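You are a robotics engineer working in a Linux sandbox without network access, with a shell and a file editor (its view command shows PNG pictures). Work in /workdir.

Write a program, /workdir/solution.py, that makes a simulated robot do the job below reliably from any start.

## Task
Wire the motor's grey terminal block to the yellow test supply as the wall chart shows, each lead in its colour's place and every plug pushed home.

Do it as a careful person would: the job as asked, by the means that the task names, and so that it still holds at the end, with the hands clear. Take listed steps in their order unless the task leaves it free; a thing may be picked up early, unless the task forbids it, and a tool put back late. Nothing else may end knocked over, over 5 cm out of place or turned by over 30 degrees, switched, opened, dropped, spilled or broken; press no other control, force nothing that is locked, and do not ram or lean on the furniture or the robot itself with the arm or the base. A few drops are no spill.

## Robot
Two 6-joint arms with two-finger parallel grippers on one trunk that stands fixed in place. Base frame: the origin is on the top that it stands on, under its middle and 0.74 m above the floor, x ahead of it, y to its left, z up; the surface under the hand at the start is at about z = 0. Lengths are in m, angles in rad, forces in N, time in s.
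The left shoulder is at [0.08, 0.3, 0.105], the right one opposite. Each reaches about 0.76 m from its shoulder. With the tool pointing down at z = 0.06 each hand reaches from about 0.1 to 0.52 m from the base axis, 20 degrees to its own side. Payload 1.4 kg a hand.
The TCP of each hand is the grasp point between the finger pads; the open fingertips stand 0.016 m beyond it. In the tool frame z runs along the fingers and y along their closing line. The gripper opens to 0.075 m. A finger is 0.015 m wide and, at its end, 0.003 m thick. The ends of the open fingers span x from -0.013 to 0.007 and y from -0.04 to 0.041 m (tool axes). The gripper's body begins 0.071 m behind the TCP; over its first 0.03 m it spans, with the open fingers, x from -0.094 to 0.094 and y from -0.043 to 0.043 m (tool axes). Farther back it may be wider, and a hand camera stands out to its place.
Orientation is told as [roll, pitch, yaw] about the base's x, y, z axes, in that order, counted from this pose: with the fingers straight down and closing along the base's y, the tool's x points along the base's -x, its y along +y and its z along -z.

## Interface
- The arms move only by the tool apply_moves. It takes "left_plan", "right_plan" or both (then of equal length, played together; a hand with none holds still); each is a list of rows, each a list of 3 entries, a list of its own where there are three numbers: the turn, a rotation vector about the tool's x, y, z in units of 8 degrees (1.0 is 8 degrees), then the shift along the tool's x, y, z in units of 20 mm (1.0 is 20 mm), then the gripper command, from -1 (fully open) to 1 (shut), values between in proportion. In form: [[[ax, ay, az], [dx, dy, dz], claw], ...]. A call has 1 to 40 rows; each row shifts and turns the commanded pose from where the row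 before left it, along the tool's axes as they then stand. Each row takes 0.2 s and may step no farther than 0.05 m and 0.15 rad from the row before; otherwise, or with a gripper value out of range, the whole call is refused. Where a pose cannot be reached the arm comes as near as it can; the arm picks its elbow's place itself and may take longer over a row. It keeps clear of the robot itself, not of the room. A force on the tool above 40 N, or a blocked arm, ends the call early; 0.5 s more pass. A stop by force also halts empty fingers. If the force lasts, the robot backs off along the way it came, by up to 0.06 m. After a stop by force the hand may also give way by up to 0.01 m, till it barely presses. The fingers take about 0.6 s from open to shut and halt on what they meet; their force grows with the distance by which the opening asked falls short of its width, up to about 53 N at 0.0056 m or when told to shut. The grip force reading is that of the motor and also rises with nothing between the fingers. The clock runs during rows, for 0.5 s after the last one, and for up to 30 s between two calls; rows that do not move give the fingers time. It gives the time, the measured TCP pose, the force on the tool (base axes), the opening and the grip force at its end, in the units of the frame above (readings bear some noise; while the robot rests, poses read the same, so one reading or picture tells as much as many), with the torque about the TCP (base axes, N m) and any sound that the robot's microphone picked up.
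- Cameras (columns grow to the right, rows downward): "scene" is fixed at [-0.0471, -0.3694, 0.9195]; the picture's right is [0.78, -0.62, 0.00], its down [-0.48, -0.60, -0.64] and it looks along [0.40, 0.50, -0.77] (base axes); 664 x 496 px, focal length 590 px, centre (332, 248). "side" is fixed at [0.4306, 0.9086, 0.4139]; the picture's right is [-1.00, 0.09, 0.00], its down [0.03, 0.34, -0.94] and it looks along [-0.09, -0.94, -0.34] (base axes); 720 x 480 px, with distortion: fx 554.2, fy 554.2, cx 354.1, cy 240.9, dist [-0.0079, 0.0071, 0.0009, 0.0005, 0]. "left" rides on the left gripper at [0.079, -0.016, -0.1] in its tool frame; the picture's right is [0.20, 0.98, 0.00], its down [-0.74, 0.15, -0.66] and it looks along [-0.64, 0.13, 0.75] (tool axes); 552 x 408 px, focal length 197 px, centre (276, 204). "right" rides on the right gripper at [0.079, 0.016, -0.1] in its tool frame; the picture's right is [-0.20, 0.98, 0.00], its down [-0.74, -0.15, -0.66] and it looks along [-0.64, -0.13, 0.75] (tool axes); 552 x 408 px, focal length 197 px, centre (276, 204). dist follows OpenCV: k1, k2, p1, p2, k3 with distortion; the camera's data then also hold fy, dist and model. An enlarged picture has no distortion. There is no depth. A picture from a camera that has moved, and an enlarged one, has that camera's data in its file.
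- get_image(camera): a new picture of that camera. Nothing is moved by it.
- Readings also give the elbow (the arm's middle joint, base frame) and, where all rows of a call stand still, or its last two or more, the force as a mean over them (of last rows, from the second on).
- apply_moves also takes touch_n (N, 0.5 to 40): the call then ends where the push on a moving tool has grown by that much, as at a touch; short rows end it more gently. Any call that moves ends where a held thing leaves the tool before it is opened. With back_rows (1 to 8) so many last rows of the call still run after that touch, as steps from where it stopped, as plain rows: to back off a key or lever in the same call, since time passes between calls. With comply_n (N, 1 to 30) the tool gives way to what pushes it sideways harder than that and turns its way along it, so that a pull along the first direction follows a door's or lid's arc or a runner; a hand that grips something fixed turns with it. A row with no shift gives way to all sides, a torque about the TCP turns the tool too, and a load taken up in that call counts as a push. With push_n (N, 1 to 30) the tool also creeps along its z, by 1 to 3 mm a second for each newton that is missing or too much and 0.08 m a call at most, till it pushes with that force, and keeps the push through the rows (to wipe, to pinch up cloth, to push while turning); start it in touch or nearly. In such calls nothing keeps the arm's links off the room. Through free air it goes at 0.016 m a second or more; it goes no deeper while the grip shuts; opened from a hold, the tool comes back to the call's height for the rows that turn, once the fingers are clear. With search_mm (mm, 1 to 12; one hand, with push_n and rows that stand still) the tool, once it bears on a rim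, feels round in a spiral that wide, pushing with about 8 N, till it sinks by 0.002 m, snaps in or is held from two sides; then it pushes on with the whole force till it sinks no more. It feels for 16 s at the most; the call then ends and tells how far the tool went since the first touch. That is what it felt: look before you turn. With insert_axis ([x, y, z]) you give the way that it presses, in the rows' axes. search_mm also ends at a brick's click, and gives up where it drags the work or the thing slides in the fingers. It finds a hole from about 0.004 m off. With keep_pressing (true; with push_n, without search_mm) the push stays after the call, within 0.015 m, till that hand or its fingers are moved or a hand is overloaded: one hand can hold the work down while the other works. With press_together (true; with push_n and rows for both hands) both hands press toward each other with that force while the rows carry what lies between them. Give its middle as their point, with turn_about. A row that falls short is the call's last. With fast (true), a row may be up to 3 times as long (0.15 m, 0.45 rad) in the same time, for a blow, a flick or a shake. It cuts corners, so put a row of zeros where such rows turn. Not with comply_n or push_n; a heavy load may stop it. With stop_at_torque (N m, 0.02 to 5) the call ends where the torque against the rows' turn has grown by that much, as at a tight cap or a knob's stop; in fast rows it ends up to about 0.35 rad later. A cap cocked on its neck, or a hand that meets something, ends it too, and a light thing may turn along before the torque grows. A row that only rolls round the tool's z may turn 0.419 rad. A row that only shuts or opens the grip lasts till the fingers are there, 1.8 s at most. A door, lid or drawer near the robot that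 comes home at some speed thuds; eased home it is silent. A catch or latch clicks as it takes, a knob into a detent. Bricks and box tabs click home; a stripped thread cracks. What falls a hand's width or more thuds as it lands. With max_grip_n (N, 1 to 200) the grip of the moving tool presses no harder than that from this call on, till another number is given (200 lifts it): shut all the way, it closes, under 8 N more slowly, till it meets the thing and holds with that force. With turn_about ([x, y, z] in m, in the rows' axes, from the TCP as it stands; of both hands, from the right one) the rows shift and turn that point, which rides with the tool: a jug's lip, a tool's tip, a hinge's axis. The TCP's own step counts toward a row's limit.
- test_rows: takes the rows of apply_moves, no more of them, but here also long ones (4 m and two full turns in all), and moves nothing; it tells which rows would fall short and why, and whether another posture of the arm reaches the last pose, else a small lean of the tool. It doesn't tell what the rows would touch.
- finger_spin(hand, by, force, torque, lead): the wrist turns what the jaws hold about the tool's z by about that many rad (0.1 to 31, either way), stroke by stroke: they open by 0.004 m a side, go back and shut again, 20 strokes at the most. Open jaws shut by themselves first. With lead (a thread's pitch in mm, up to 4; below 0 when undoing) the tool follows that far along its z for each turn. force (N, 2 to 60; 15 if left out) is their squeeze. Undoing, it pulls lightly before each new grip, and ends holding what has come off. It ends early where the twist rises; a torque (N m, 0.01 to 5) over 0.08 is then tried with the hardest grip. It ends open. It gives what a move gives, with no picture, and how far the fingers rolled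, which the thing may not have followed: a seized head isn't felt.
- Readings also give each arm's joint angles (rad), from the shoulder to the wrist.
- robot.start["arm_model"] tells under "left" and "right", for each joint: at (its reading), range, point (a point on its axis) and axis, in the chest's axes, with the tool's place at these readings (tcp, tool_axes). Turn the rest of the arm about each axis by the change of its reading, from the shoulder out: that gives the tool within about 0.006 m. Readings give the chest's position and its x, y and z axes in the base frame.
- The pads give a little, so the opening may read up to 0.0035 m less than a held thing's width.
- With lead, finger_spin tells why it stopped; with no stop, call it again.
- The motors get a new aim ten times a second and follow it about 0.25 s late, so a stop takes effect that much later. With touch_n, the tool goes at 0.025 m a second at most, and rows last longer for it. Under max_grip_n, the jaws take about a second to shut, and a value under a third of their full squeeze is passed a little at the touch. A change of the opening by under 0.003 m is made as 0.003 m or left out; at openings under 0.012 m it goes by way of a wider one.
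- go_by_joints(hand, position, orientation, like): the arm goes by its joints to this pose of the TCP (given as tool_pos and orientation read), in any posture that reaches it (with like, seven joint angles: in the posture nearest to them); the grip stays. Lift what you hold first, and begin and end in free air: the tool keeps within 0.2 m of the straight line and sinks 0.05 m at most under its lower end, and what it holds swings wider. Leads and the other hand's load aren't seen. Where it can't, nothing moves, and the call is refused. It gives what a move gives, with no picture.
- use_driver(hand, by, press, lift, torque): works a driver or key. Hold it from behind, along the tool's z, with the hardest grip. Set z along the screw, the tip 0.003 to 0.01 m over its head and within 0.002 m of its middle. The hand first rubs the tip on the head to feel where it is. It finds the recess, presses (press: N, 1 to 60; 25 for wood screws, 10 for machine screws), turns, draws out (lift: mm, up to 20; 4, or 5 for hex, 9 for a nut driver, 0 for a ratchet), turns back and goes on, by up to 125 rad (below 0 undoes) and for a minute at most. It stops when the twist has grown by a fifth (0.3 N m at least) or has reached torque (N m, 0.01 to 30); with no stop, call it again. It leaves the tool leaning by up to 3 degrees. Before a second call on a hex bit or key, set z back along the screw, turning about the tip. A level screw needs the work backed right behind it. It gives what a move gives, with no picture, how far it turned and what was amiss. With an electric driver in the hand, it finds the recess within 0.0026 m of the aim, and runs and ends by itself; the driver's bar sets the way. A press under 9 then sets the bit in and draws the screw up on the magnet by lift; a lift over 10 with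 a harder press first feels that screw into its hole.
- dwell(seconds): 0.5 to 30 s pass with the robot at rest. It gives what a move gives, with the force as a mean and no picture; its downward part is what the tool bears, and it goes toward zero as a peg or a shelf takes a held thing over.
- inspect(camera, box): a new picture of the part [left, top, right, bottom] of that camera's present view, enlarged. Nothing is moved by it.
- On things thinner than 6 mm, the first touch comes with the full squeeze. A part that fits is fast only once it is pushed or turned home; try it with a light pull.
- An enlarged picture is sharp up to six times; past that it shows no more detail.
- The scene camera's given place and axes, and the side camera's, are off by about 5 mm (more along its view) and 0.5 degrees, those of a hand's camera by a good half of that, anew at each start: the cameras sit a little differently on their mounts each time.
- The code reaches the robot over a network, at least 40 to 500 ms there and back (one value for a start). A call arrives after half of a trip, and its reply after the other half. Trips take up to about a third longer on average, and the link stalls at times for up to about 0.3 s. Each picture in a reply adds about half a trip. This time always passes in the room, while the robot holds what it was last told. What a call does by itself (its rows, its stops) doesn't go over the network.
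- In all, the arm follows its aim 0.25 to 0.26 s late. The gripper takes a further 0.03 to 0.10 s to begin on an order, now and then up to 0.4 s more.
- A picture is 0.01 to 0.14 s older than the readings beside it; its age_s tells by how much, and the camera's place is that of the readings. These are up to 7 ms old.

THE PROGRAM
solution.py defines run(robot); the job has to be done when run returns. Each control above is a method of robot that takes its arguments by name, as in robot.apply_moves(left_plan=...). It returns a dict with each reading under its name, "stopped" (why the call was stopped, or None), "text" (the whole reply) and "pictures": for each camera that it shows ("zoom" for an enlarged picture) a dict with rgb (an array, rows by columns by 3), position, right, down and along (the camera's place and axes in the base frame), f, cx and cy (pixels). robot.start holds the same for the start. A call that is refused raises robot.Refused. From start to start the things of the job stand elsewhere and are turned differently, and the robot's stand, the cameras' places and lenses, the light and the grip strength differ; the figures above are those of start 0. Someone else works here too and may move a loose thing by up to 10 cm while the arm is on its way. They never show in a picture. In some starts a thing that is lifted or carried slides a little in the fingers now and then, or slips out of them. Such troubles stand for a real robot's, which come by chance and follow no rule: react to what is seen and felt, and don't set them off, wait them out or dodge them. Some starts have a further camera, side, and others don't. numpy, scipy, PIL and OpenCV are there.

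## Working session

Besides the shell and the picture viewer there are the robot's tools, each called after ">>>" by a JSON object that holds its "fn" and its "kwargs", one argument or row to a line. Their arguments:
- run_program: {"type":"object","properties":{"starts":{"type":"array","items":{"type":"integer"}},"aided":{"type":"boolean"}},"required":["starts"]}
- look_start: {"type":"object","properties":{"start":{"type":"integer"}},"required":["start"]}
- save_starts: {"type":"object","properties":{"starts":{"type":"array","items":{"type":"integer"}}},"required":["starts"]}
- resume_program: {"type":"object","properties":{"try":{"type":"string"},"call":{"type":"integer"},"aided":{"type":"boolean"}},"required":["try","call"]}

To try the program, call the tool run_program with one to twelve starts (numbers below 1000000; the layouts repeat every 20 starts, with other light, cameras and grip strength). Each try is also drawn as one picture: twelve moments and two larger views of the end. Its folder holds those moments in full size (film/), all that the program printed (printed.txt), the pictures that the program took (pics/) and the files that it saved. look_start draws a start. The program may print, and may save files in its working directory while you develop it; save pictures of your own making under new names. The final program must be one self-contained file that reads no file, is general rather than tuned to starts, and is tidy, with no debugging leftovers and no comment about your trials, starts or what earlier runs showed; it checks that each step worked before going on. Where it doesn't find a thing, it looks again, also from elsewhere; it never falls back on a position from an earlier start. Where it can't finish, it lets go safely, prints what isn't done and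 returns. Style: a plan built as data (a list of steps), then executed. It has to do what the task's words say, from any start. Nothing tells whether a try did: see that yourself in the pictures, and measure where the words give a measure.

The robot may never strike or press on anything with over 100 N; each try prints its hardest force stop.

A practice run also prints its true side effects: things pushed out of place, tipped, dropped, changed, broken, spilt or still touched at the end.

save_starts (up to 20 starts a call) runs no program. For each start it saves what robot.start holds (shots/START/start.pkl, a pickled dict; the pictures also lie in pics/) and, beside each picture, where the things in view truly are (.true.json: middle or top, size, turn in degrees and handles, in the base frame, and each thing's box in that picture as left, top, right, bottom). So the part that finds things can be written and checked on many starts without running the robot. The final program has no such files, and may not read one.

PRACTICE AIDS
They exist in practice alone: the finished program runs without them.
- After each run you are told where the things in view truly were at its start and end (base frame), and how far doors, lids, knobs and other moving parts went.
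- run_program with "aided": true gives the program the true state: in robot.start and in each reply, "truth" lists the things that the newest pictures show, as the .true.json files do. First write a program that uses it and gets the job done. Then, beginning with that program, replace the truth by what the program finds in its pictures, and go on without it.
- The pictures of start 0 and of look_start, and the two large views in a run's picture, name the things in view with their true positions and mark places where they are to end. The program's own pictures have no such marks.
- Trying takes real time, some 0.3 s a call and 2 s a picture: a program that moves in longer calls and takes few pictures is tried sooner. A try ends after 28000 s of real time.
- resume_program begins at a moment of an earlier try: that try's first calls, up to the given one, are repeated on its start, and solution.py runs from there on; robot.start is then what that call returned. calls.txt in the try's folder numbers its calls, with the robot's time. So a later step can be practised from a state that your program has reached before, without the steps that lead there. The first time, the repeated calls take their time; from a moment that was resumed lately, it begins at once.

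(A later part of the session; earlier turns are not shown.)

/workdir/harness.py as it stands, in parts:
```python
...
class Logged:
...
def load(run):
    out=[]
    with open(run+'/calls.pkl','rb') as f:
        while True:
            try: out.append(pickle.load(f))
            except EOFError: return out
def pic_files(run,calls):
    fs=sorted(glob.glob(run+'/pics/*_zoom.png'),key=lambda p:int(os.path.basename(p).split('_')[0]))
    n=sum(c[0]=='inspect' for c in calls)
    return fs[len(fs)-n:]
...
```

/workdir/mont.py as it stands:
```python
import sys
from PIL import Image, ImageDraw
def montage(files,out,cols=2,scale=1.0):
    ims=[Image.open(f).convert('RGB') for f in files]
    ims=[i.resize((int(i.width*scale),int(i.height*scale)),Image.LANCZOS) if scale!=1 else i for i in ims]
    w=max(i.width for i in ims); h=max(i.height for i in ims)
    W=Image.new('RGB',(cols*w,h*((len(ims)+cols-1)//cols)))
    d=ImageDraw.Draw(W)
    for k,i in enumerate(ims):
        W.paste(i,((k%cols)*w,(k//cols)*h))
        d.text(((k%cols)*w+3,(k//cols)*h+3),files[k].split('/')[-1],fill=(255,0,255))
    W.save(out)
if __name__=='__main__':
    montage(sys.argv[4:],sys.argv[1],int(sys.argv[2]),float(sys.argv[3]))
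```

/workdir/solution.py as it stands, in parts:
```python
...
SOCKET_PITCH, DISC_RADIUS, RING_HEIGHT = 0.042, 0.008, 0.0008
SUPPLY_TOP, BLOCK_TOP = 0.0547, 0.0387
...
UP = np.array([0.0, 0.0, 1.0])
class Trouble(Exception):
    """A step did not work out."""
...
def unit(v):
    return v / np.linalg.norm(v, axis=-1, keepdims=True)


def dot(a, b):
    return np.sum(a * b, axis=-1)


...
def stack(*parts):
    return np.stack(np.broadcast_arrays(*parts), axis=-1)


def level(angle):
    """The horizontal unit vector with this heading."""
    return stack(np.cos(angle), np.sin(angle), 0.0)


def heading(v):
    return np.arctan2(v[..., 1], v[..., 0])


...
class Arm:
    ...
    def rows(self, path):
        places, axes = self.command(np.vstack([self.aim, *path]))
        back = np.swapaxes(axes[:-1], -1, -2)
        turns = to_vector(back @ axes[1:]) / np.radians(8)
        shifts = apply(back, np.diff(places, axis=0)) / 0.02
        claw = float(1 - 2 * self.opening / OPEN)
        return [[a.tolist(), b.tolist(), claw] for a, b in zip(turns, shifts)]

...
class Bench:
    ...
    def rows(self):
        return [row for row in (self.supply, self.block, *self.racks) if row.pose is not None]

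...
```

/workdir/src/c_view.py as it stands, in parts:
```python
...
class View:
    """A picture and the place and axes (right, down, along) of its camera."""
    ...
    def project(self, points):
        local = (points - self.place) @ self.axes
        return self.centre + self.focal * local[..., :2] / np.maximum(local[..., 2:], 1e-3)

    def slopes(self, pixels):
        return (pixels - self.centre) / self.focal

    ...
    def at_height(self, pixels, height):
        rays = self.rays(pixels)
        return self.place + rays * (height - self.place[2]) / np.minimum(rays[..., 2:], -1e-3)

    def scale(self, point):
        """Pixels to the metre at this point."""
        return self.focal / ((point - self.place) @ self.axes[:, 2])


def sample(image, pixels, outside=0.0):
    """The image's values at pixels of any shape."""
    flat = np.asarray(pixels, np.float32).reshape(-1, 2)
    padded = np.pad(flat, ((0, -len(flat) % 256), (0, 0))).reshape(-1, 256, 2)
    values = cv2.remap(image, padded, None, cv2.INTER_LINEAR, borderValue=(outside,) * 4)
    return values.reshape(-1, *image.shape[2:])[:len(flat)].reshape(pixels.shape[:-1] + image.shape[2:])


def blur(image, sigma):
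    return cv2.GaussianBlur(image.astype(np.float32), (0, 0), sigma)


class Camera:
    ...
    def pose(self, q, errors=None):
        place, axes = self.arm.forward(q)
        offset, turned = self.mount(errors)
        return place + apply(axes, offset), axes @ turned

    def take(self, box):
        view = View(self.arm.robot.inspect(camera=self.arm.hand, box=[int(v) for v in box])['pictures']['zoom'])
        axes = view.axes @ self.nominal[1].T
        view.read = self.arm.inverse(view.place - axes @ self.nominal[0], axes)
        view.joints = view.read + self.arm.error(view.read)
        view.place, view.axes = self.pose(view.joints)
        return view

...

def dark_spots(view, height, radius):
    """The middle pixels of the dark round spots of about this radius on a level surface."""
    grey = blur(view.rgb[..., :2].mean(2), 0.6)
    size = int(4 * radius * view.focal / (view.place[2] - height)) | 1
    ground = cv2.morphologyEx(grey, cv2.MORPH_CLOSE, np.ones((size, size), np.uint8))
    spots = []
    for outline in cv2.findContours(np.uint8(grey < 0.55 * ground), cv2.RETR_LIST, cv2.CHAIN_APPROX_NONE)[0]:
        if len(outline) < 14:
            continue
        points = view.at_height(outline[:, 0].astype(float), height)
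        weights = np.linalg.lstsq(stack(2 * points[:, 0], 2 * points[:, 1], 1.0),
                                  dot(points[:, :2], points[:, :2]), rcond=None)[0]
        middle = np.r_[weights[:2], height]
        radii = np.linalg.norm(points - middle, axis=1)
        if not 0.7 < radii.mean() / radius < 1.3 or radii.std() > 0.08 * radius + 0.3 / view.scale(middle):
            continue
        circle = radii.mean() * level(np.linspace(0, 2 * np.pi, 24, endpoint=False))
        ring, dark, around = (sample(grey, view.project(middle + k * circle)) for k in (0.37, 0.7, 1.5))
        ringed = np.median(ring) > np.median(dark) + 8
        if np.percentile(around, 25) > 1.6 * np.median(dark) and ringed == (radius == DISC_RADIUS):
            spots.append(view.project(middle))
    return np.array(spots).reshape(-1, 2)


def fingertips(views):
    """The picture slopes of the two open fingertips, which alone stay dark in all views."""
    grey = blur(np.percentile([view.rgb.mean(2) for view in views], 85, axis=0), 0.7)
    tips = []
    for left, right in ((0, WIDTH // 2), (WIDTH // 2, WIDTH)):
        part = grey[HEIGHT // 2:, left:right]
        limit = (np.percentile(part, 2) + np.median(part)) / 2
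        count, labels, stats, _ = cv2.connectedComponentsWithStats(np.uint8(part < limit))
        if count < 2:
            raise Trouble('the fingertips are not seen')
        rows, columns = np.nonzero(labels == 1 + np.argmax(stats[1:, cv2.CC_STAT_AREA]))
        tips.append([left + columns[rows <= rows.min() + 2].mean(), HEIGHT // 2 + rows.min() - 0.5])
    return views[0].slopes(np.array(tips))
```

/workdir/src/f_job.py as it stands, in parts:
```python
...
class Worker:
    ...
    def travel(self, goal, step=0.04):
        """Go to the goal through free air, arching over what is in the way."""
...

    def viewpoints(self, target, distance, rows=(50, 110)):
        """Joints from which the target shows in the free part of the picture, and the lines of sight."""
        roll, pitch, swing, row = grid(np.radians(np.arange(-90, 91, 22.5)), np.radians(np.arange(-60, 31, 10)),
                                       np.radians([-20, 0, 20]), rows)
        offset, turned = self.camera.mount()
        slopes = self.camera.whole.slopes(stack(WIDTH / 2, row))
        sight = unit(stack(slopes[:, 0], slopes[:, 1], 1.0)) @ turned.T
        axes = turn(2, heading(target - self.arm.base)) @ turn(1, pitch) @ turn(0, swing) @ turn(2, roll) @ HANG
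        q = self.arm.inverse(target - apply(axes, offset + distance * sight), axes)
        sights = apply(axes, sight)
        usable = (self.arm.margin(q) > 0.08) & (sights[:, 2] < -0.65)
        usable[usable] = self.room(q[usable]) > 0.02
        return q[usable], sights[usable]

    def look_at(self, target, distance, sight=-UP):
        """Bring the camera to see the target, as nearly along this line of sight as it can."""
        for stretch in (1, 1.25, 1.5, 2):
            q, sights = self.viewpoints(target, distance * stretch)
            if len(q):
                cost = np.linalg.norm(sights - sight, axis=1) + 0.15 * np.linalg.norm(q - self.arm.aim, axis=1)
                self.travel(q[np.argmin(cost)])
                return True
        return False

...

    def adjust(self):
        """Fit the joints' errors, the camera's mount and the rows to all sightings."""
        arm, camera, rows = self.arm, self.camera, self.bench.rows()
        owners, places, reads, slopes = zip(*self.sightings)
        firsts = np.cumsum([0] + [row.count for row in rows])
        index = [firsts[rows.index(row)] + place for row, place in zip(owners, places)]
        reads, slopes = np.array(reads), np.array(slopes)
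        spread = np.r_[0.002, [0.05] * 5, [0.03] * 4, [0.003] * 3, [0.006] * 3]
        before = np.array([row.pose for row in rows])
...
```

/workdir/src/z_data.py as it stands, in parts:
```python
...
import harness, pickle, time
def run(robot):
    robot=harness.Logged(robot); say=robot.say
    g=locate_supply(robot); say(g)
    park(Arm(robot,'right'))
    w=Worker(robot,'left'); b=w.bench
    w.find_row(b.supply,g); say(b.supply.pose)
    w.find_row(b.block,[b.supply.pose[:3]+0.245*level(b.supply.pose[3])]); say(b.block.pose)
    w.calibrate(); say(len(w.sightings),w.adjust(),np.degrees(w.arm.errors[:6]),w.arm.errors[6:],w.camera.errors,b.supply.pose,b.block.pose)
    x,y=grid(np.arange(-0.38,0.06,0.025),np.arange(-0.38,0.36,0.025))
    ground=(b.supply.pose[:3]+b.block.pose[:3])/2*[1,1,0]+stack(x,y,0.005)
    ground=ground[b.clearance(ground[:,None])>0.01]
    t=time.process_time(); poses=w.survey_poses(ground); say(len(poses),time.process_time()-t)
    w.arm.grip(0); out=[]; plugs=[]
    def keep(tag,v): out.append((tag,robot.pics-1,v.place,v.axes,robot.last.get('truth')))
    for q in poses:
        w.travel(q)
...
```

>>> {"fn": "run_program", "kwargs": {
  "starts": [20,21,22,23,24,25,26,27,28,29],
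  "aided": true
}}

```text
start 20: the program crashed; ended at 12 s after 10 calls; force stops 0; side effects: none; picture: runs/015_start20/film.png
truly, at the start (base frame, m): black lead middle [0.14, 0.167, 0.002]; black plug middle [0.145, 0.347, 0.006], turned 152.0 degrees; black plug middle [0.154, -0.049, 0.006], turned 72.0 degrees; green lead middle [0.156, 0.215, 0.011]; green plug middle [0.22, 0.353, 0.006], turned 112.0 degrees; green plug middle [0.106, 0.017, 0.007], turned 41.0 degrees; brown lead middle [0.244, 0.049, 0.006]; brown plug middle [0.189, 0.211, 0.007], turned -120.0 degrees; brown plug middle [0.185, -0.084, 0.007], turned 36.0 degrees; blue lead middle [0.246, 0.197, 0.005]; blue plug middle [0.298, 0.318, 0.007], turned 35.0 degrees; blue plug middle [0.084, 0.096, 0.007], turned 65.0 degrees; inlet filter middle [0.365, -0.3, 0.014], turned -90.0 degrees; valve diaphragm middle [0.3, -0.325, 0.007], turned 90.0 degrees; valve plunger middle [0.287, -0.26, 0.019], turned 90.0 degrees; valve plunger middle [0.245, -0.26, 0.019], turned 90.0 degrees
truly, at the end (base frame, m): black lead middle [0.14, 0.167, 0.002]; black plug middle [0.145, 0.347, 0.006], turned 152.0 degrees; black plug middle [0.154, -0.049, 0.006], turned 72.0 degrees; green lead middle [0.156, 0.215, 0.011]; green plug middle [0.22, 0.353, 0.006], turned 112.0 degrees; green plug middle [0.106, 0.017, 0.007], turned 41.0 degrees; brown lead middle [0.244, 0.049, 0.006]; brown plug middle [0.189, 0.211, 0.007], turned -120.0 degrees; brown plug middle [0.185, -0.084, 0.007], turned 36.0 degrees; blue lead middle [0.246, 0.197, 0.005]; blue plug middle [0.298, 0.318, 0.007], turned 35.0 degrees; blue plug middle [0.084, 0.096, 0.007], turned 65.0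 degrees; valve diaphragm middle [0.24, -0.325, 0.007], turned 90.0 degrees; valve diaphragm middle [0.18, -0.325, 0.007], turned 90.0 degrees; valve diaphragm middle [0.3, -0.325, 0.007], turned 90.0 degrees; valve plunger middle [0.245, -0.26, 0.019], turned 90.0 degrees
Traceback (most recent call last):
  File "solution.py", line 655, in run
    w.find_row(b.block,[b.supply.pose[:3]+0.245*level(b.supply.pose[3])]); say(b.block.pose)
    ~~~~~~~~~~^^^^^^^^^^^^^^^^^^^^^^^^^^^^^^^^^^^^^^^^^^^^^^^^^^^^^^^^^^^
  File "solution.py", line 542, in find_row
    raise Trouble('the sockets are not found')
<run_path>.Trouble: the sockets are not found

start 21: the program ran to its end; ended at 169 s after 103 calls; force stops 0; side effects: none; picture: runs/015_start21/film.png
truly, at the start (base frame, m): black lead middle [0.232, 0.179, 0.006]; black plug middle [0.174, 0.316, 0.007], turned -43.0 degrees; black plug middle [0.173, 0.21, 0.007], turned -87.0 degrees; green lead middle [0.261, 0.178, 0.008]; green plug middle [0.233, 0.381, 0.007], turned -46.0 degrees; green plug middle [0.237, -0.008, 0.006], turned -13.0 degrees; brown lead middle [0.123, -0.04, 0.005]; brown plug middle [0.056, 0.163, 0.006], turned -88.0 degrees; brown plug middle [0.195, -0.179, 0.008], turned -81.0 degrees; blue lead middle [0.273, -0.057, 0.008]; blue plug middle [0.152, -0.03, 0.006], turned 135.0 degrees; blue plug middle [0.401, -0.195, 0.007], turned 179.0 degrees; inlet filter middle [0.415, -0.25, 0.014], turned -90.0 degrees; valve diaphragm middle [0.35, -0.275, 0.007], turned 90.0 degrees; valve plunger middle [0.337, -0.21, 0.019], turned 90.0 degrees; valve diaphragm middle [0.29, -0.275, 0.007], turned 90.0 degrees
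truly, at the end (base frame, m): black lead middle [0.232, 0.179, 0.006]; black plug middle [0.174, 0.316, 0.007], turned -43.0 degrees; black plug middle [0.173, 0.21, 0.007], turned -87.0 degrees; green lead middle [0.261, 0.178, 0.008]; green plug middle [0.233, 0.381, 0.007], turned -46.0 degrees; green plug middle [0.237, -0.008, 0.006], turned -13.0 degrees; brown lead middle [0.123, -0.04, 0.005]; brown plug middle [0.056, 0.163, 0.006], turned -88.0 degrees; brown plug middle [0.195, -0.179, 0.008], turned -81.0 degrees; blue lead middle [0.273, -0.057, 0.008]; blue plug middle [0.152, -0.03, 0.006], turned 135.0 degrees; blue plug middle [0.401, -0.195, 0.007], turned 179.0 degrees; valve diaphragm middle [0.23, -0.275, 0.007], turned 90.0 degrees; valve diaphragm middle [0.29, -0.275, 0.007], turned 90.0 degrees; valve diaphragm middle [0.35, -0.275, 0.007], turned 90.0 degrees; valve plunger middle [0.337, -0.21, 0.019], turned 90.0 degrees

start 22: the program crashed; ended at 16 s after 10 calls; force stops 0; side effects: none; picture: runs/015_start22/film.png
truly, at the start (base frame, m): black lead middle [0.234, 0.564, 0.013]; black plug middle [0.345, 0.678, 0.005], turned -35.0 degrees; black plug middle [0.121, 0.501, 0.006], turned 162.0 degrees; green lead middle [0.182, 0.269, 0.004]; green plug middle [0.173, 0.446, 0.007], turned -115.0 degrees; green plug middle [0.33, 0.179, 0.007], turned 131.0 degrees; brown lead middle [0.261, 0.475, 0.009]; brown plug middle [0.265, 0.684, 0.007], turned -95.0 degrees; brown plug middle [0.262, 0.294, 0.01], turned -88.0 degrees; blue lead middle [0.182, 0.321, 0.003]; blue plug middle [0.173, 0.533, 0.005], turned -6.0 degrees; blue plug middle [0.163, 0.133, 0.006], turned -43.0 degrees; valve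 plunger middle [0.337, 0.09, 0.019], turned 90.0 degrees; valve leaflet middle [0.594, -0.135, 0.133], turned -90.0 degrees; inlet filter middle [0.415, 0.05, 0.014], turned -90.0 degrees; valve diaphragm middle [0.35, 0.025, 0.007], turned 90.0 degrees
truly, at the end (base frame, m): black lead middle [0.234, 0.564, 0.013]; black plug middle [0.345, 0.678, 0.005], turned -35.0 degrees; black plug middle [0.121, 0.501, 0.006], turned 162.0 degrees; green lead middle [0.182, 0.269, 0.004]; green plug middle [0.173, 0.446, 0.007], turned -115.0 degrees; green plug middle [0.33, 0.179, 0.007], turned 131.0 degrees; brown lead middle [0.261, 0.475, 0.009]; brown plug middle [0.265, 0.684, 0.007], turned -95.0 degrees; brown plug middle [0.262, 0.294, 0.01], turned -88.0 degrees; blue lead middle [0.182, 0.321, 0.003]; blue plug middle [0.173, 0.533, 0.005], turned -6.0 degrees; blue plug middle [0.163, 0.133, 0.006], turned -43.0 degrees; valve plunger middle [0.337, 0.09, 0.019], turned 90.0 degrees; inlet filter middle [0.415, 0.05, 0.014], turned -90.0 degrees; valve diaphragm middle [0.23, 0.025, 0.007], turned 90.0 degrees; valve leaflet middle [0.594, -0.135, 0.133], turned -90.0 degrees
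Traceback (most recent call last):
  File "solution.py", line 655, in run
    w.find_row(b.block,[b.supply.pose[:3]+0.245*level(b.supply.pose[3])]); say(b.block.pose)
    ~~~~~~~~~~^^^^^^^^^^^^^^^^^^^^^^^^^^^^^^^^^^^^^^^^^^^^^^^^^^^^^^^^^^^
  File "solution.py", line 542, in find_row
    raise Trouble('the sockets are not found')
<run_path>.Trouble: the sockets are not found

start 23: the program crashed; ended at 10 s after 8 calls; force stops 0; side effects: none; picture: runs/015_start23/film.png
truly, at the start (base frame, m): black lead middle [0.188, 0.205, 0.006]; black plug middle [0.165, 0.301, 0.009], turned 120.0 degrees; black plug middle [0.36, 0.137, 0.007], turned 177.0 degrees; green lead middle [0.196, 0.158, 0.01]; green plug middle [0.139, 0.372, 0.007], turned -63.0 degrees; green plug middle [0.249, -0.016, 0.009], turned -77.0 degrees; brown lead middle [0.241, 0.298, 0.009]; brown plug middle [0.267, 0.494, 0.007], turned -172.0 degrees; brown plug middle [0.263, 0.101, 0.006], turned -150.0 degrees; blue lead middle [0.352, 0.306, 0.004]; blue plug middle [0.318, 0.485, 0.006], turned 23.0 degrees; blue plug middle [0.318, 0.098, 0.006], turned 47.0 degrees; valve diaphragm middle [0.35, -0.175, 0.007], turned 90.0 degrees; inlet filter middle [0.415, -0.15, 0.014], turned -90.0 degrees; valve leaflet middle [0.594, -0.335, 0.133], turned -90.0 degrees; valve diaphragm middle [0.29, -0.175, 0.007], turned 90.0 degrees
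truly, at the end (base frame, m): black lead middle [0.188, 0.205, 0.006]; black plug middle [0.165, 0.301, 0.009], turned 120.0 degrees; black plug middle [0.36, 0.137, 0.007], turned 177.0 degrees; green lead middle [0.196, 0.158, 0.01]; green plug middle [0.139, 0.372, 0.007], turned -63.0 degrees; green plug middle [0.249, -0.016, 0.009], turned -77.0 degrees; brown lead middle [0.241, 0.298, 0.009]; brown plug middle [0.267, 0.494, 0.007], turned -172.0 degrees; brown plug middle [0.263, 0.101, 0.006], turned -150.0 degrees; blue lead middle [0.352, 0.306, 0.004]; blue plug middle [0.318, 0.485, 0.006], turned 23.0 degrees; blue plug middle [0.318, 0.098, 0.006], turned 47.0 degrees; valve diaphragm middle [0.23, -0.175, 0.007], turned 90.0 degrees; valve diaphragm middle [0.29, -0.175, 0.007], turned 90.0 degrees; valve diaphragm middle [0.35, -0.175, 0.007], turned 90.0 degrees; valve plunger middle [0.253, -0.11, 0.019], turned 90.0 degrees
Traceback (most recent call last):
  File "solution.py", line 654, in run
    w.find_row(b.supply,g); say(b.supply.pose)
    ~~~~~~~~~~^^^^^^^^^^^^
  File "solution.py", line 542, in find_row
    raise Trouble('the sockets are not found')
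<run_path>.Trouble: the sockets are not found

start 24: the program ran to its end; ended at 150 s after 103 calls; force stops 0; side effects: none; picture: runs/015_start24/film.png
truly, at the start (base frame, m): black lead middle [0.221, 0.225, 0.01]; black plug middle [0.249, 0.403, 0.007], turned -20.0 degrees; black plug middle [0.127, 0.088, 0.006], turned -62.0 degrees; green lead middle [0.234, 0.065, 0.011]; green plug middle [0.13, 0.21, 0.007], turned 29.0 degrees; green plug middle [0.212, -0.115, 0.007], turned 55.0 degrees; brown lead middle [0.279, 0.086, 0.005]; brown plug middle [0.24, 0.262, 0.006], turned -130.0 degrees; brown plug middle [0.232, -0.04, 0.007], turned -20.0 degrees; blue lead middle [0.33, 0.057, 0.005]; blue plug middle [0.425, 0.185, 0.007], turned -100.0 degrees; blue plug middle [0.39, -0.114, 0.007], turned 131.0 degrees; inlet filter middle [0.415, -0.25, 0.014], turned -90.0 degrees; valve diaphragm middle [0.35, -0.275, 0.007], turned 90.0 degrees; valve plunger middle [0.337, -0.21, 0.019], turned 90.0 degrees; valve diaphragm middle [0.29, -0.275, 0.007], turned 90.0 degrees
truly, at the end (base frame, m): black lead middle [0.221, 0.225, 0.01]; black plug middle [0.249, 0.403, 0.007], turned -20.0 degrees; black plug middle [0.127, 0.088, 0.006], turned -62.0 degrees; green lead middle [0.234, 0.065, 0.011]; green plug middle [0.13, 0.21, 0.007], turned 29.0 degrees; green plug middle [0.212, -0.115, 0.007], turned 55.0 degrees; brown lead middle [0.279, 0.086, 0.005]; brown plug middle [0.24, 0.262, 0.006], turned -130.0 degrees; brown plug middle [0.232, -0.04, 0.007], turned -20.0 degrees; blue lead middle [0.33, 0.057, 0.005]; blue plug middle [0.425, 0.185, 0.007], turned -100.0 degrees; valve diaphragm middle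 [0.23, -0.275, 0.007], turned 90.0 degrees; valve diaphragm middle [0.29, -0.275, 0.007], turned 90.0 degrees; valve diaphragm middle [0.35, -0.275, 0.007], turned 90.0 degrees; valve plunger middle [0.253, -0.21, 0.019], turned 90.0 degrees; valve plunger middle [0.295, -0.21, 0.019], turned 90.0 degrees

start 25: the program crashed; ended at 13 s after 10 calls; force stops 0; side effects: none; picture: runs/015_start25/film.png
truly, at the start (base frame, m): black lead middle [0.177, 0.062, 0.02]; black plug middle [0.173, 0.186, 0.007], turned -134.0 degrees; black plug middle [0.231, -0.027, 0.008], turned -17.0 degrees; green lead middle [0.259, 0.239, 0.006]; green plug middle [0.147, 0.323, 0.007], turned 6.0 degrees; green plug middle [0.421, 0.272, 0.007], turned 173.0 degrees; brown lead middle [0.209, -0.001, 0.017]; brown plug middle [0.104, 0.152, 0.007], turned -87.0 degrees; brown plug middle [0.187, -0.105, 0.007], turned -21.0 degrees; blue lead middle [0.219, 0.26, 0.003]; blue plug middle [0.123, 0.434, 0.006], turned -128.0 degrees; blue plug middle [0.357, 0.107, 0.007], turned -161.0 degrees; valve diaphragm middle [0.35, -0.175, 0.007], turned 90.0 degrees; inlet filter middle [0.415, -0.15, 0.014], turned -90.0 degrees; valve leaflet middle [0.594, -0.335, 0.133], turned -90.0 degrees; valve diaphragm middle [0.29, -0.175, 0.007], turned 90.0 degrees
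truly, at the end (base frame, m): black lead middle [0.177, 0.062, 0.02]; black plug middle [0.173, 0.186, 0.007], turned -134.0 degrees; black plug middle [0.231, -0.027, 0.008], turned -17.0 degrees; green lead middle [0.259, 0.239, 0.006]; green plug middle [0.147, 0.323, 0.007], turned 6.0 degrees; green plug middle [0.421, 0.272, 0.007], turned 173.0 degrees; brown lead middle [0.209, -0.001, 0.017]; brown plug middle [0.104, 0.152, 0.007], turned -87.0 degrees; brown plug middle [0.187, -0.105, 0.007], turned -21.0 degrees; blue lead middle [0.219, 0.26, 0.003]; blue plug middle [0.123, 0.434, 0.006], turned -128.0 degrees; blue plug middle [0.357, 0.107, 0.007], turned -161.0 degrees; valve diaphragm middle [0.23, -0.175, 0.007], turned 90.0 degrees; valve diaphragm middle [0.29, -0.175, 0.007], turned 90.0 degrees; valve plunger middle [0.337, -0.11, 0.019], turned 90.0 degrees; valve diaphragm middle [0.35, -0.175, 0.007], turned 90.0 degrees
Traceback (most recent call last):
  File "solution.py", line 655, in run
    w.find_row(b.block,[b.supply.pose[:3]+0.245*level(b.supply.pose[3])]); say(b.block.pose)
    ~~~~~~~~~~^^^^^^^^^^^^^^^^^^^^^^^^^^^^^^^^^^^^^^^^^^^^^^^^^^^^^^^^^^^
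  File "solution.py", line 542, in find_row
    raise Trouble('the sockets are not found')
<run_path>.Trouble: the sockets are not found

start 26: the program crashed; ended at 8 s after 4 calls; force stops 0; side effects: none; picture: runs/015_start26/film.png
truly, at the start (base frame, m): black lead middle [0.191, 0.507, 0.009]; black plug middle [0.1, 0.57, 0.007], turned 100.0 degrees; black plug middle [0.209, 0.326, 0.008], turned 76.0 degrees; green lead middle [0.179, 0.406, 0.018]; green plug middle [0.172, 0.603, 0.006], turned -109.0 degrees; green plug middle [0.183, 0.274, 0.006], turned -167.0 degrees; brown lead middle [0.239, 0.487, 0.01]; brown plug middle [0.264, 0.69, 0.007], turned -138.0 degrees; brown plug middle [0.265, 0.302, 0.006], turned -153.0 degrees; blue lead middle [0.326, 0.478, 0.01]; blue plug middle [0.314, 0.681, 0.007], turned -8.0 degrees; blue plug middle [0.308, 0.292, 0.007], turned -45.0 degrees; valve plunger middle [0.337, 0.09, 0.019], turned 90.0 degrees; valve leaflet middle [0.594, -0.135, 0.133], turned -90.0 degrees; valve plunger middle [0.295, 0.09, 0.019], turned 90.0 degrees; inlet filter middle [0.415, 0.05, 0.014], turned -90.0 degrees
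truly, at the end (base frame, m): black lead middle [0.191, 0.507, 0.009]; black plug middle [0.1, 0.57, 0.007], turned 100.0 degrees; black plug middle [0.209, 0.326, 0.008], turned 76.0 degrees; green lead middle [0.179, 0.406, 0.018]; green plug middle [0.172, 0.603, 0.006], turned -109.0 degrees; green plug middle [0.183, 0.274, 0.006], turned -167.0 degrees; brown lead middle [0.239, 0.487, 0.01]; brown plug middle [0.264, 0.69, 0.007], turned -138.0 degrees; brown plug middle [0.265, 0.302, 0.006], turned -153.0 degrees; blue lead middle [0.326, 0.478, 0.01]; blue plug middle [0.314, 0.681, 0.007], turned -8.0 degrees; blue plug middle [0.308, 0.292, 0.007], turned -45.0 degrees; valve leaflet middle [0.594, -0.135, 0.133], turned -90.0 degrees
Traceback (most recent call last):
  File "solution.py", line 654, in run
    w.find_row(b.supply,g); say(b.supply.pose)
    ~~~~~~~~~~^^^^^^^^^^^^
  File "solution.py", line 533, in find_row
    red, _, blue = sample(blur(view.rgb, 3), view.project(points + [0.012, 0.012, 0])).T
                   ~~~~~~^^^^^^^^^^^^^^^^^^^^^^^^^^^^^^^^^^^^^^^^^^^^^^^^^^^^^^^^^^^^^
  File "solution.py", line 301, in sample
    values = cv2.remap(image, padded, None, cv2.INTER_LINEAR, borderValue=(outside,) * 4)
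cv2.error: OpenCV(4.12.0) /io/opencv/modules/imgproc/src/imgwarp.cpp:1703: error: (-215:Assertion failed) !_map1.empty() in function 'remap'

start 27: the program crashed; ended at 10 s after 10 calls; force stops 0; side effects: none; picture: runs/015_start27/film.png
truly, at the start (base frame, m): black lead middle [0.139, 0.14, 0.01]; black plug middle [0.151, 0.332, 0.007], turned 1.0 degrees; black plug middle [0.139, -0.05, 0.006], turned -165.0 degrees; green lead middle [0.189, 0.125, 0.012]; green plug middle [0.187, 0.33, 0.007], turned -21.0 degrees; green plug middle [0.176, -0.052, 0.008], turned -115.0 degrees; brown lead middle [0.223, 0.019, 0.011]; brown plug middle [0.204, 0.208, 0.009], turned 80.0 degrees; brown plug middle [0.253, -0.187, 0.008], turned 179.0 degrees; blue lead middle [0.233, 0.182, 0.013]; blue plug middle [0.296, 0.334, 0.006], turned 66.0 degrees; blue plug middle [0.131, 0.004, 0.006], turned 6.0 degrees; inlet filter middle [0.365, -0.3, 0.014], turned -90.0 degrees; valve plunger middle [0.287, -0.26, 0.019], turned 90.0 degrees; valve diaphragm middle [0.3, -0.325, 0.007], turned 90.0 degrees; valve plunger middle [0.245, -0.26, 0.019], turned 90.0 degrees
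truly, at the end (base frame, m): black lead middle [0.139, 0.14, 0.01]; black plug middle [0.151, 0.332, 0.007], turned 1.0 degrees; black plug middle [0.139, -0.05, 0.006], turned -165.0 degrees; green lead middle [0.189, 0.125, 0.012]; green plug middle [0.187, 0.33, 0.007], turned -21.0 degrees; green plug middle [0.176, -0.052, 0.008], turned -115.0 degrees; brown lead middle [0.223, 0.019, 0.011]; brown plug middle [0.204, 0.208, 0.009], turned 80.0 degrees; brown plug middle [0.253, -0.187, 0.008], turned 179.0 degrees; blue lead middle [0.233, 0.182, 0.013]; blue plug middle [0.296, 0.334, 0.006], turned 66.0 degrees; blue plug middle [0.131, 0.004, 0.006], turned 6.0 degrees; valve diaphragm middle [0.24, -0.325, 0.007], turned 90.0 degrees; valve diaphragm middle [0.18, -0.325, 0.007], turned 90.0 degrees; valve diaphragm middle [0.3, -0.325, 0.007], turned 90.0 degrees; valve plunger middle [0.245, -0.26, 0.019], turned 90.0 degrees
Traceback (most recent call last):
  File "solution.py", line 655, in run
    w.find_row(b.block,[b.supply.pose[:3]+0.245*level(b.supply.pose[3])]); say(b.block.pose)
    ~~~~~~~~~~^^^^^^^^^^^^^^^^^^^^^^^^^^^^^^^^^^^^^^^^^^^^^^^^^^^^^^^^^^^
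  File "solution.py", line 542, in find_row
    raise Trouble('the sockets are not found')
<run_path>.Trouble: the sockets are not found

start 28: the program crashed; ended at 11 s after 8 calls; force stops 0; side effects: none; picture: runs/015_start28/film.png
truly, at the start (base frame, m): black lead middle [0.186, 0.211, 0.01]; black plug middle [0.202, 0.392, 0.007], turned 102.0 degrees; black plug middle [0.188, 0.004, 0.005], turned -172.0 degrees; green lead middle [0.203, 0.217, 0.011]; green plug middle [0.231, 0.396, 0.007], turned 169.0 degrees; green plug middle [0.236, 0.007, 0.007], turned 130.0 degrees; brown lead middle [0.266, 0.06, 0.012]; brown plug middle [0.241, 0.255, 0.006], turned -94.0 degrees; brown plug middle [0.222, -0.036, 0.007], turned -85.0 degrees; blue lead middle [0.243, 0.076, 0.009]; blue plug middle [0.151, 0.268, 0.007], turned -62.0 degrees; blue plug middle [0.269, -0.117, 0.008], turned 63.0 degrees; inlet filter middle [0.415, -0.25, 0.014], turned -90.0 degrees; valve diaphragm middle [0.35, -0.275, 0.007], turned 90.0 degrees; valve plunger middle [0.337, -0.21, 0.019], turned 90.0 degrees; valve diaphragm middle [0.29, -0.275, 0.007], turned 90.0 degrees
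truly, at the end (base frame, m): black lead middle [0.186, 0.211, 0.01]; black plug middle [0.202, 0.392, 0.007], turned 102.0 degrees; black plug middle [0.188, 0.004, 0.005], turned -172.0 degrees; green lead middle [0.203, 0.217, 0.011]; green plug middle [0.231, 0.396, 0.007], turned 169.0 degrees; green plug middle [0.236, 0.007, 0.007], turned 130.0 degrees; brown lead middle [0.266, 0.06, 0.012]; brown plug middle [0.241, 0.255, 0.006], turned -94.0 degrees; brown plug middle [0.222, -0.036, 0.007], turned -85.0 degrees; blue lead middle [0.243, 0.076, 0.009]; blue plug middle [0.151, 0.268, 0.007], turned -62.0 degrees; valve diaphragm middle [0.23, -0.275, 0.007], turned 90.0 degrees; valve diaphragm middle [0.29, -0.275, 0.007], turned 90.0 degrees; valve diaphragm middle [0.35, -0.275, 0.007], turned 90.0 degrees; valve plunger middle [0.253, -0.21, 0.019], turned 90.0 degrees; valve plunger middle [0.295, -0.21, 0.019], turned 90.0 degrees
Traceback (most recent call last):
  File "solution.py", line 654, in run
    w.find_row(b.supply,g); say(b.supply.pose)
    ~~~~~~~~~~^^^^^^^^^^^^
  File "solution.py", line 542, in find_row
    raise Trouble('the sockets are not found')
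<run_path>.Trouble: the sockets are not found

start 29: the program crashed; ended at 8 s after 6 calls; force stops 0; side effects: none; picture: runs/015_start29/film.png
truly, at the start (base frame, m): black lead middle [0.183, 0.182, 0.004]; black plug middle [0.158, 0.355, 0.007], turned 28.0 degrees; black plug middle [0.194, 0.006, 0.006], turned 160.0 degrees; green lead middle [0.246, 0.226, 0.011]; green plug middle [0.199, 0.38, 0.007], turned 10.0 degrees; green plug middle [0.166, 0.075, 0.009], turned -31.0 degrees; brown lead middle [0.198, 0.128, 0.004]; brown plug middle [0.15, 0.302, 0.006], turned -142.0 degrees; brown plug middle [0.15, -0.038, 0.007], turned 19.0 degrees; blue lead middle [0.296, 0.01, 0.01]; blue plug middle [0.374, 0.179, 0.006], turned 137.0 degrees; blue plug middle [0.237, -0.148, 0.005], turned -113.0 degrees; inlet filter middle [0.415, -0.25, 0.014], turned -90.0 degrees; valve diaphragm middle [0.35, -0.275, 0.007], turned 90.0 degrees; valve plunger middle [0.337, -0.21, 0.019], turned 90.0 degrees; valve diaphragm middle [0.29, -0.275, 0.007], turned 90.0 degrees
truly, at the end (base frame, m): black lead middle [0.183, 0.182, 0.004]; black plug middle [0.158, 0.355, 0.007], turned 28.0 degrees; black plug middle [0.194, 0.006, 0.006], turned 160.0 degrees; green lead middle [0.246, 0.226, 0.011]; green plug middle [0.199, 0.38, 0.007], turned 10.0 degrees; green plug middle [0.166, 0.075, 0.009], turned -31.0 degrees; brown lead middle [0.198, 0.128, 0.004]; brown plug middle [0.15, 0.302, 0.006], turned -142.0 degrees; brown plug middle [0.15, -0.038, 0.007], turned 19.0 degrees; blue lead middle [0.296, 0.01, 0.01]; blue plug middle [0.374, 0.179, 0.006], turned 137.0 degrees; blue plug middle [0.237, -0.148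, 0.005], turned -113.0 degrees; valve diaphragm middle [0.23, -0.275, 0.007], turned 90.0 degrees; valve diaphragm middle [0.29, -0.275, 0.007], turned 90.0 degrees; valve diaphragm middle [0.35, -0.275, 0.007], turned 90.0 degrees; valve plunger middle [0.253, -0.21, 0.019], turned 90.0 degrees
Traceback (most recent call last):
  File "solution.py", line 654, in run
    w.find_row(b.supply,g); say(b.supply.pose)
    ~~~~~~~~~~^^^^^^^^^^^^
  File "solution.py", line 542, in find_row
    raise Trouble('the sockets are not found')
<run_path>.Trouble: the sockets are not found
```

```bash
cd /workdir; for d in $(ls -d runs/015_*); do echo $d; tail -n +4 $d/dev.txt | cut -c1-230; done
```

```text
runs/015_start20
runs/015_start21
[30 t47 p14] 42 0.0003471136627491226 [ 0.     -0.2477  0.4538 -0.8879 -0.054   0.0317] [ 0.0365 -0.014   0.0568  0.0261] [-0.0036 -0.0014  0.0063 -0.0098 -0.0084 -0.0016] [ 0.418   0.2758  0.0538 -1.5745] [ 0.4174  0.0291  0.0388
[30 t47 p14] 8 0.43371800000000027
[90 t137 p46] touch [0.388  0.2958 0.0538] 0.013438996965046628 [2.4, -0.8, 6.2]
[94 t146 p46] touch [0.3877 0.0911 0.0388] 0.014081417721183348 [2.0, -0.8, 5.0]
[98 t158 p46] touch [0.298  0.1131 0.    ] 0.013701527804108216 [0.3, -0.8, 5.9]
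[102 t167 p46] touch [0.2  0.13 0.  ] 0.015019866845568164 [1.7, -1.5, 8.3]
runs/015_start22
runs/015_start23
runs/015_start24
[30 t41 p14] 45 0.00024511910865112826 [-0.      0.2188  0.0342  0.065  -1.0754  2.1103] [ 0.0163 -0.0036  0.0897  0.0089] [ 0.0018 -0.0003  0.0025 -0.0055 -0.0015 -0.0008] [ 0.4139  0.2712  0.0535 -1.5755] [ 0.4126  0.0248  0.038
[30 t41 p14] 8 0.44722651000000013
[90 t120 p46] touch [0.3839 0.2912 0.0535] 0.014563845771046378 [1.5, -0.4, 5.8]
[94 t128 p46] touch [0.3829 0.0868 0.0389] 0.015294773548286136 [2.9, -2.2, 5.7]
[98 t139 p46] touch [0.2932 0.1088 0.    ] 0.014604650836034822 [0.0, -0.1, 5.0]
[102 t148 p46] touch [0.2  0.13 0.  ] 0.01586692562686906 [-0.2, 0.4, 7.2]
runs/015_start25
runs/015_start26
runs/015_start27
runs/015_start28
runs/015_start29
```

```bash
cd /workdir && python3 mont.py v/a.png 5 0.7 $(for s in 20 22 23 25 26 27 28 29; do ls runs/015_start$s/pics/*zoom.png | tail -2; done)
```

```text
(no output)
```

View /workdir/v/a.png

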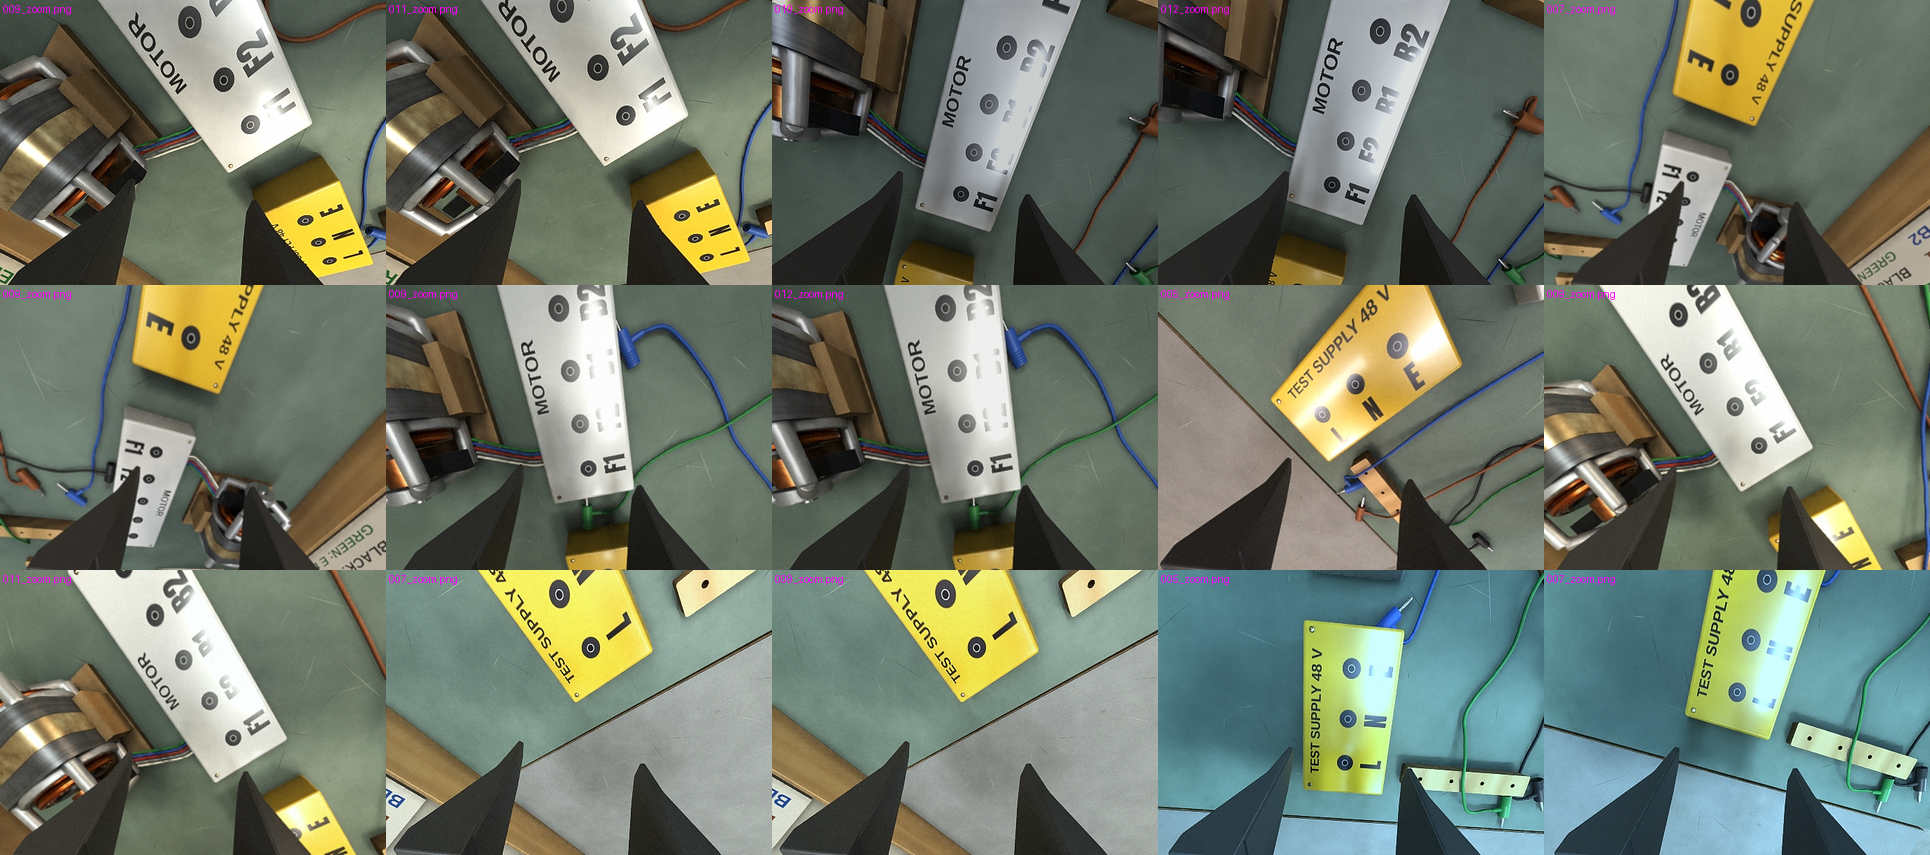

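```bash
cd /workdir && python3 - <<'EOF'
p='src/c_view.py'; s=open(p).read()
a=s.index("def dark_spots"); b=s.index("def fingertips")
s=s[:a]+'''def dark_spots(view, height, radius):
    """The middles of the dark round spots of about this radius on a level surface."""
    grey = blur(view.rgb[..., :2].mean(2), 0.6)
    size = int(4 * radius * view.focal / (view.place[2] - height)) | 1
    ground = cv2.morphologyEx(grey, cv2.MORPH_CLOSE, np.ones((size, size), np.uint8))
    spots = []
    for limit in (0.55, 0.7, 0.85):
        for outline in cv2.findContours(np.uint8(grey < limit * ground), cv2.RETR_LIST, cv2.CHAIN_APPROX_NONE)[0]:
            if len(outline) < 14:
                continue
            points = view.at_height(outline[:, 0].astype(float), height)
            weights = np.linalg.lstsq(stack(2 * points[:, 0], 2 * points[:, 1], 1.0),
                                      dot(points[:, :2], points[:, :2]), rcond=None)[0]
            middle = np.r_[weights[:2], height]
            radii = np.linalg.norm(points - middle, axis=1)
            if not 0.7 < radii.mean() / radius < 1.3 or radii.std() > 0.04 * radius + 0.35 / view.scale(middle):
                continue
            circle = radii.mean() * level(np.linspace(0, 2 * np.pi, 24, endpoint=False))
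            dark, around = (sample(grey, view.project(middle + k * circle)) for k in (0.7, 1.4))
            if np.percentile(around, 20) > 1.2 * np.percentile(dark, 80) and all(
                    np.linalg.norm(middle - spot) > radius for spot in spots):
                spots.append(middle)
    return np.array(spots).reshape(-1, 3)


'''+s[b:]
s=s.replace("""    padded = np.pad(flat, ((0, -len(flat) % 256), (0, 0))).reshape(-1, 256, 2)""","""    padded = np.pad(flat, ((0, 1024 - len(flat) % 1024), (0, 0))).reshape(-1, 1024, 2)""")
open(p,'w').write(s)
p='src/f_job.py'; s=open(p).read()
a=s.index("    def look_at"); b=s.index("    def adjust")
s=s[:a]+'''    def look_at(self, target, distance, sight=-UP, square=0.0):
        """Bring the camera to see the target, as nearly along this line of sight as it can.

        With square, the picture's width is also kept across the bench. Tells whether it got there.
        """
        for stretch in (1, 1.25, 1.5, 2):
            q, sights = self.viewpoints(target, distance * stretch)
            if len(q):
                cost = (np.linalg.norm(sights - sight, axis=1) + 0.15 * np.linalg.norm(q - self.arm.aim, axis=1)
                        + square * np.abs(self.camera.pose(q)[1][:, 0, 0]))
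                try:
                    self.travel(q[np.argmin(cost)])
                except Trouble:
                    return False
                return True
        return False

    def find_row(self, row, guesses):
        """Look at the guessed places until the whole row of sockets is seen."""
        for guess in guesses:
            for aside in (0, 0.4, -0.4):
                if not self.look_at(np.r_[guess[:2], row.top], 0.22, unit(np.array([0.5, aside, -1])), square=2):
                    break
                view = self.camera.take((96, 0, 456, 266))
                points = dark_spots(view, row.top, row.radius)
                around = points[:, None] + 0.012 * level(np.arange(12) * np.pi / 6)
                _, green, blue = np.moveaxis(sample(blur(view.rgb, 1), view.project(around)), -1, 0)
                yellow = np.sum(blue < 0.6 * green, axis=1) >= 3
                points = points[yellow == (row is self.bench.supply)]
                gaps = np.linalg.norm(points[:, None] - points, axis=2)
                points = points[(np.abs(gaps - row.pitch) < 0.25 * row.pitch).any(1)]
                if not len(points):
                    continue
                points, guess = points[np.argsort(-points[:, 1])], points.mean(0)
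                steps = np.diff(points, axis=0)
                if len(points) == row.count and np.abs(steps - steps.mean(0)).max() < 0.2 * row.pitch:
                    row.pose = np.r_[guess, heading(steps.mean(0))]
                    return
        raise Trouble('the sockets are not found')

    def sight_rows(self, view):
        """Note the known sockets and holes that the view shows."""
        for row in self.bench.rows():
            for spot in dark_spots(view, row.top, row.radius):
                misses = np.linalg.norm(row.points() - spot, axis=1)
                if misses.min() < 0.35 * row.pitch:
                    self.sightings.append((row, np.argmin(misses), view.read, view.slopes(view.project(spot))))

'''+s[b:]
s=s.replace("rows=(50, 110)","rows=(70, 120)")
open(p,'w').write(s)
p='src/z_data.py'; s=open(p).read()
s=s.replace("def run(robot):\n    robot=harness.Logged(robot); say=robot.say\n","""def run(robot):
    robot=harness.Logged(robot)
    try: collect(robot)
    except Exception:
        import traceback; robot.say(traceback.format_exc())
def collect(robot):
    say=robot.say
""")
open(p,'w').write(s)
EOF
cat src/{a_head,b_arm,c_view,e_bench,f_job,z_data}.py > solution.py
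cat > t2.py <<'EOF'
import harness, numpy as np, cv2, glob, mont
from solution import *
fs=[]
for s in (20,22,23,25,26,27,28,29):
    run=f'runs/015_start{s}'; calls=harness.load(run); files=harness.pic_files(run,calls)
    pics=[c[2]['pictures']['zoom'] for c in calls if c[0]=='inspect']
    for p,f in list(zip(pics,files))[-2:]:
        im=cv2.imread(f); v=View(dict(p,rgb=im[...,::-1].copy()))
        for h,col in ((SUPPLY_TOP,(0,0,255)),):
            for sp in dark_spots(v,0.046,DISC_RADIUS): cv2.circle(im,tuple(int(x) for x in v.project(sp)),5,col,-1)
        fs.append(f'v/t{len(fs)}.png'); cv2.imwrite(fs[-1],im)
mont.montage(fs,'v/a.png',5,0.5)
EOF
python3 t2.py
```

```text
(no output)
```

View /workdir/v/a.png

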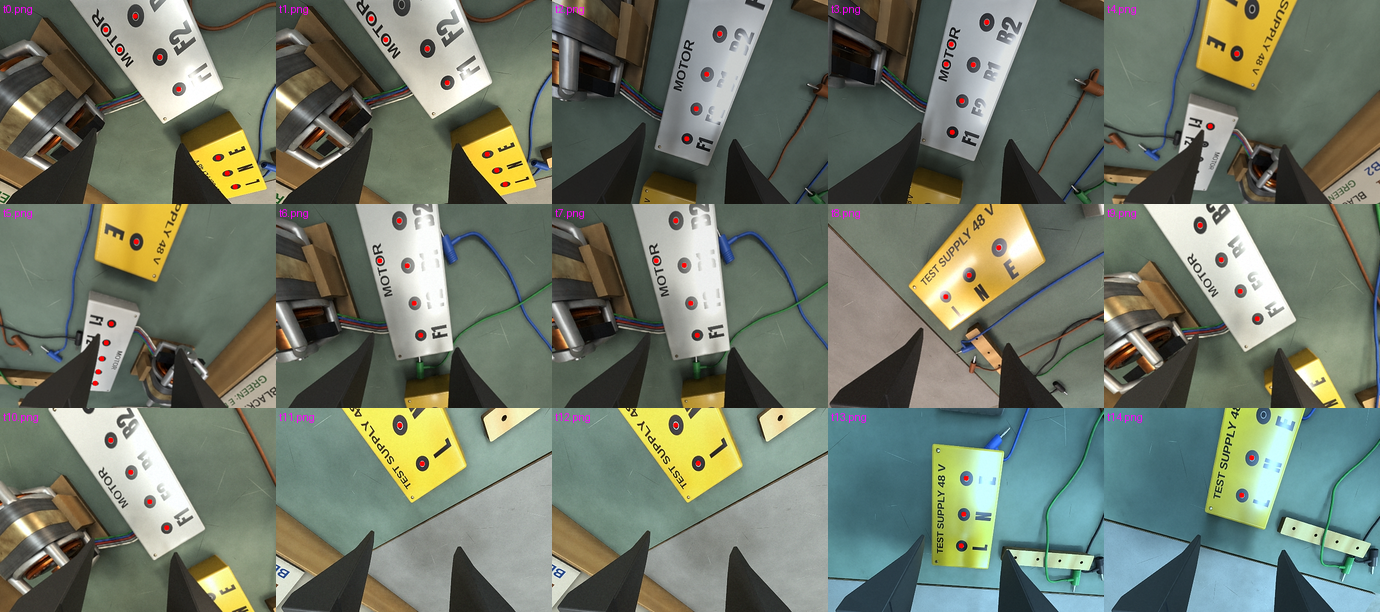

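```bash
cd /workdir && python3 - <<'EOF'
p='src/c_view.py'; s=open(p).read()
s=s.replace("""            dark, around = (sample(grey, view.project(middle + k * circle)) for k in (0.7, 1.4))
            if np.percentile(around, 20) > 1.2 * np.percentile(dark, 80) and all(""","""            hole, dark, around = (sample(grey, view.project(middle + k * circle)) for k in (0.1, 0.7, 1.4))
            if np.percentile(around, 20) > 1.2 * max(np.percentile(dark, 80), 1.1 * hole.mean()) and all(""")
open(p,'w').write(s)
EOF
cat src/{a_head,b_arm,c_view,e_bench,f_job,z_data}.py > solution.py; rm -rf runs/015_start2{0,2,3,5,6,7,8,9} runs/014*
```

```text
(no output)
```

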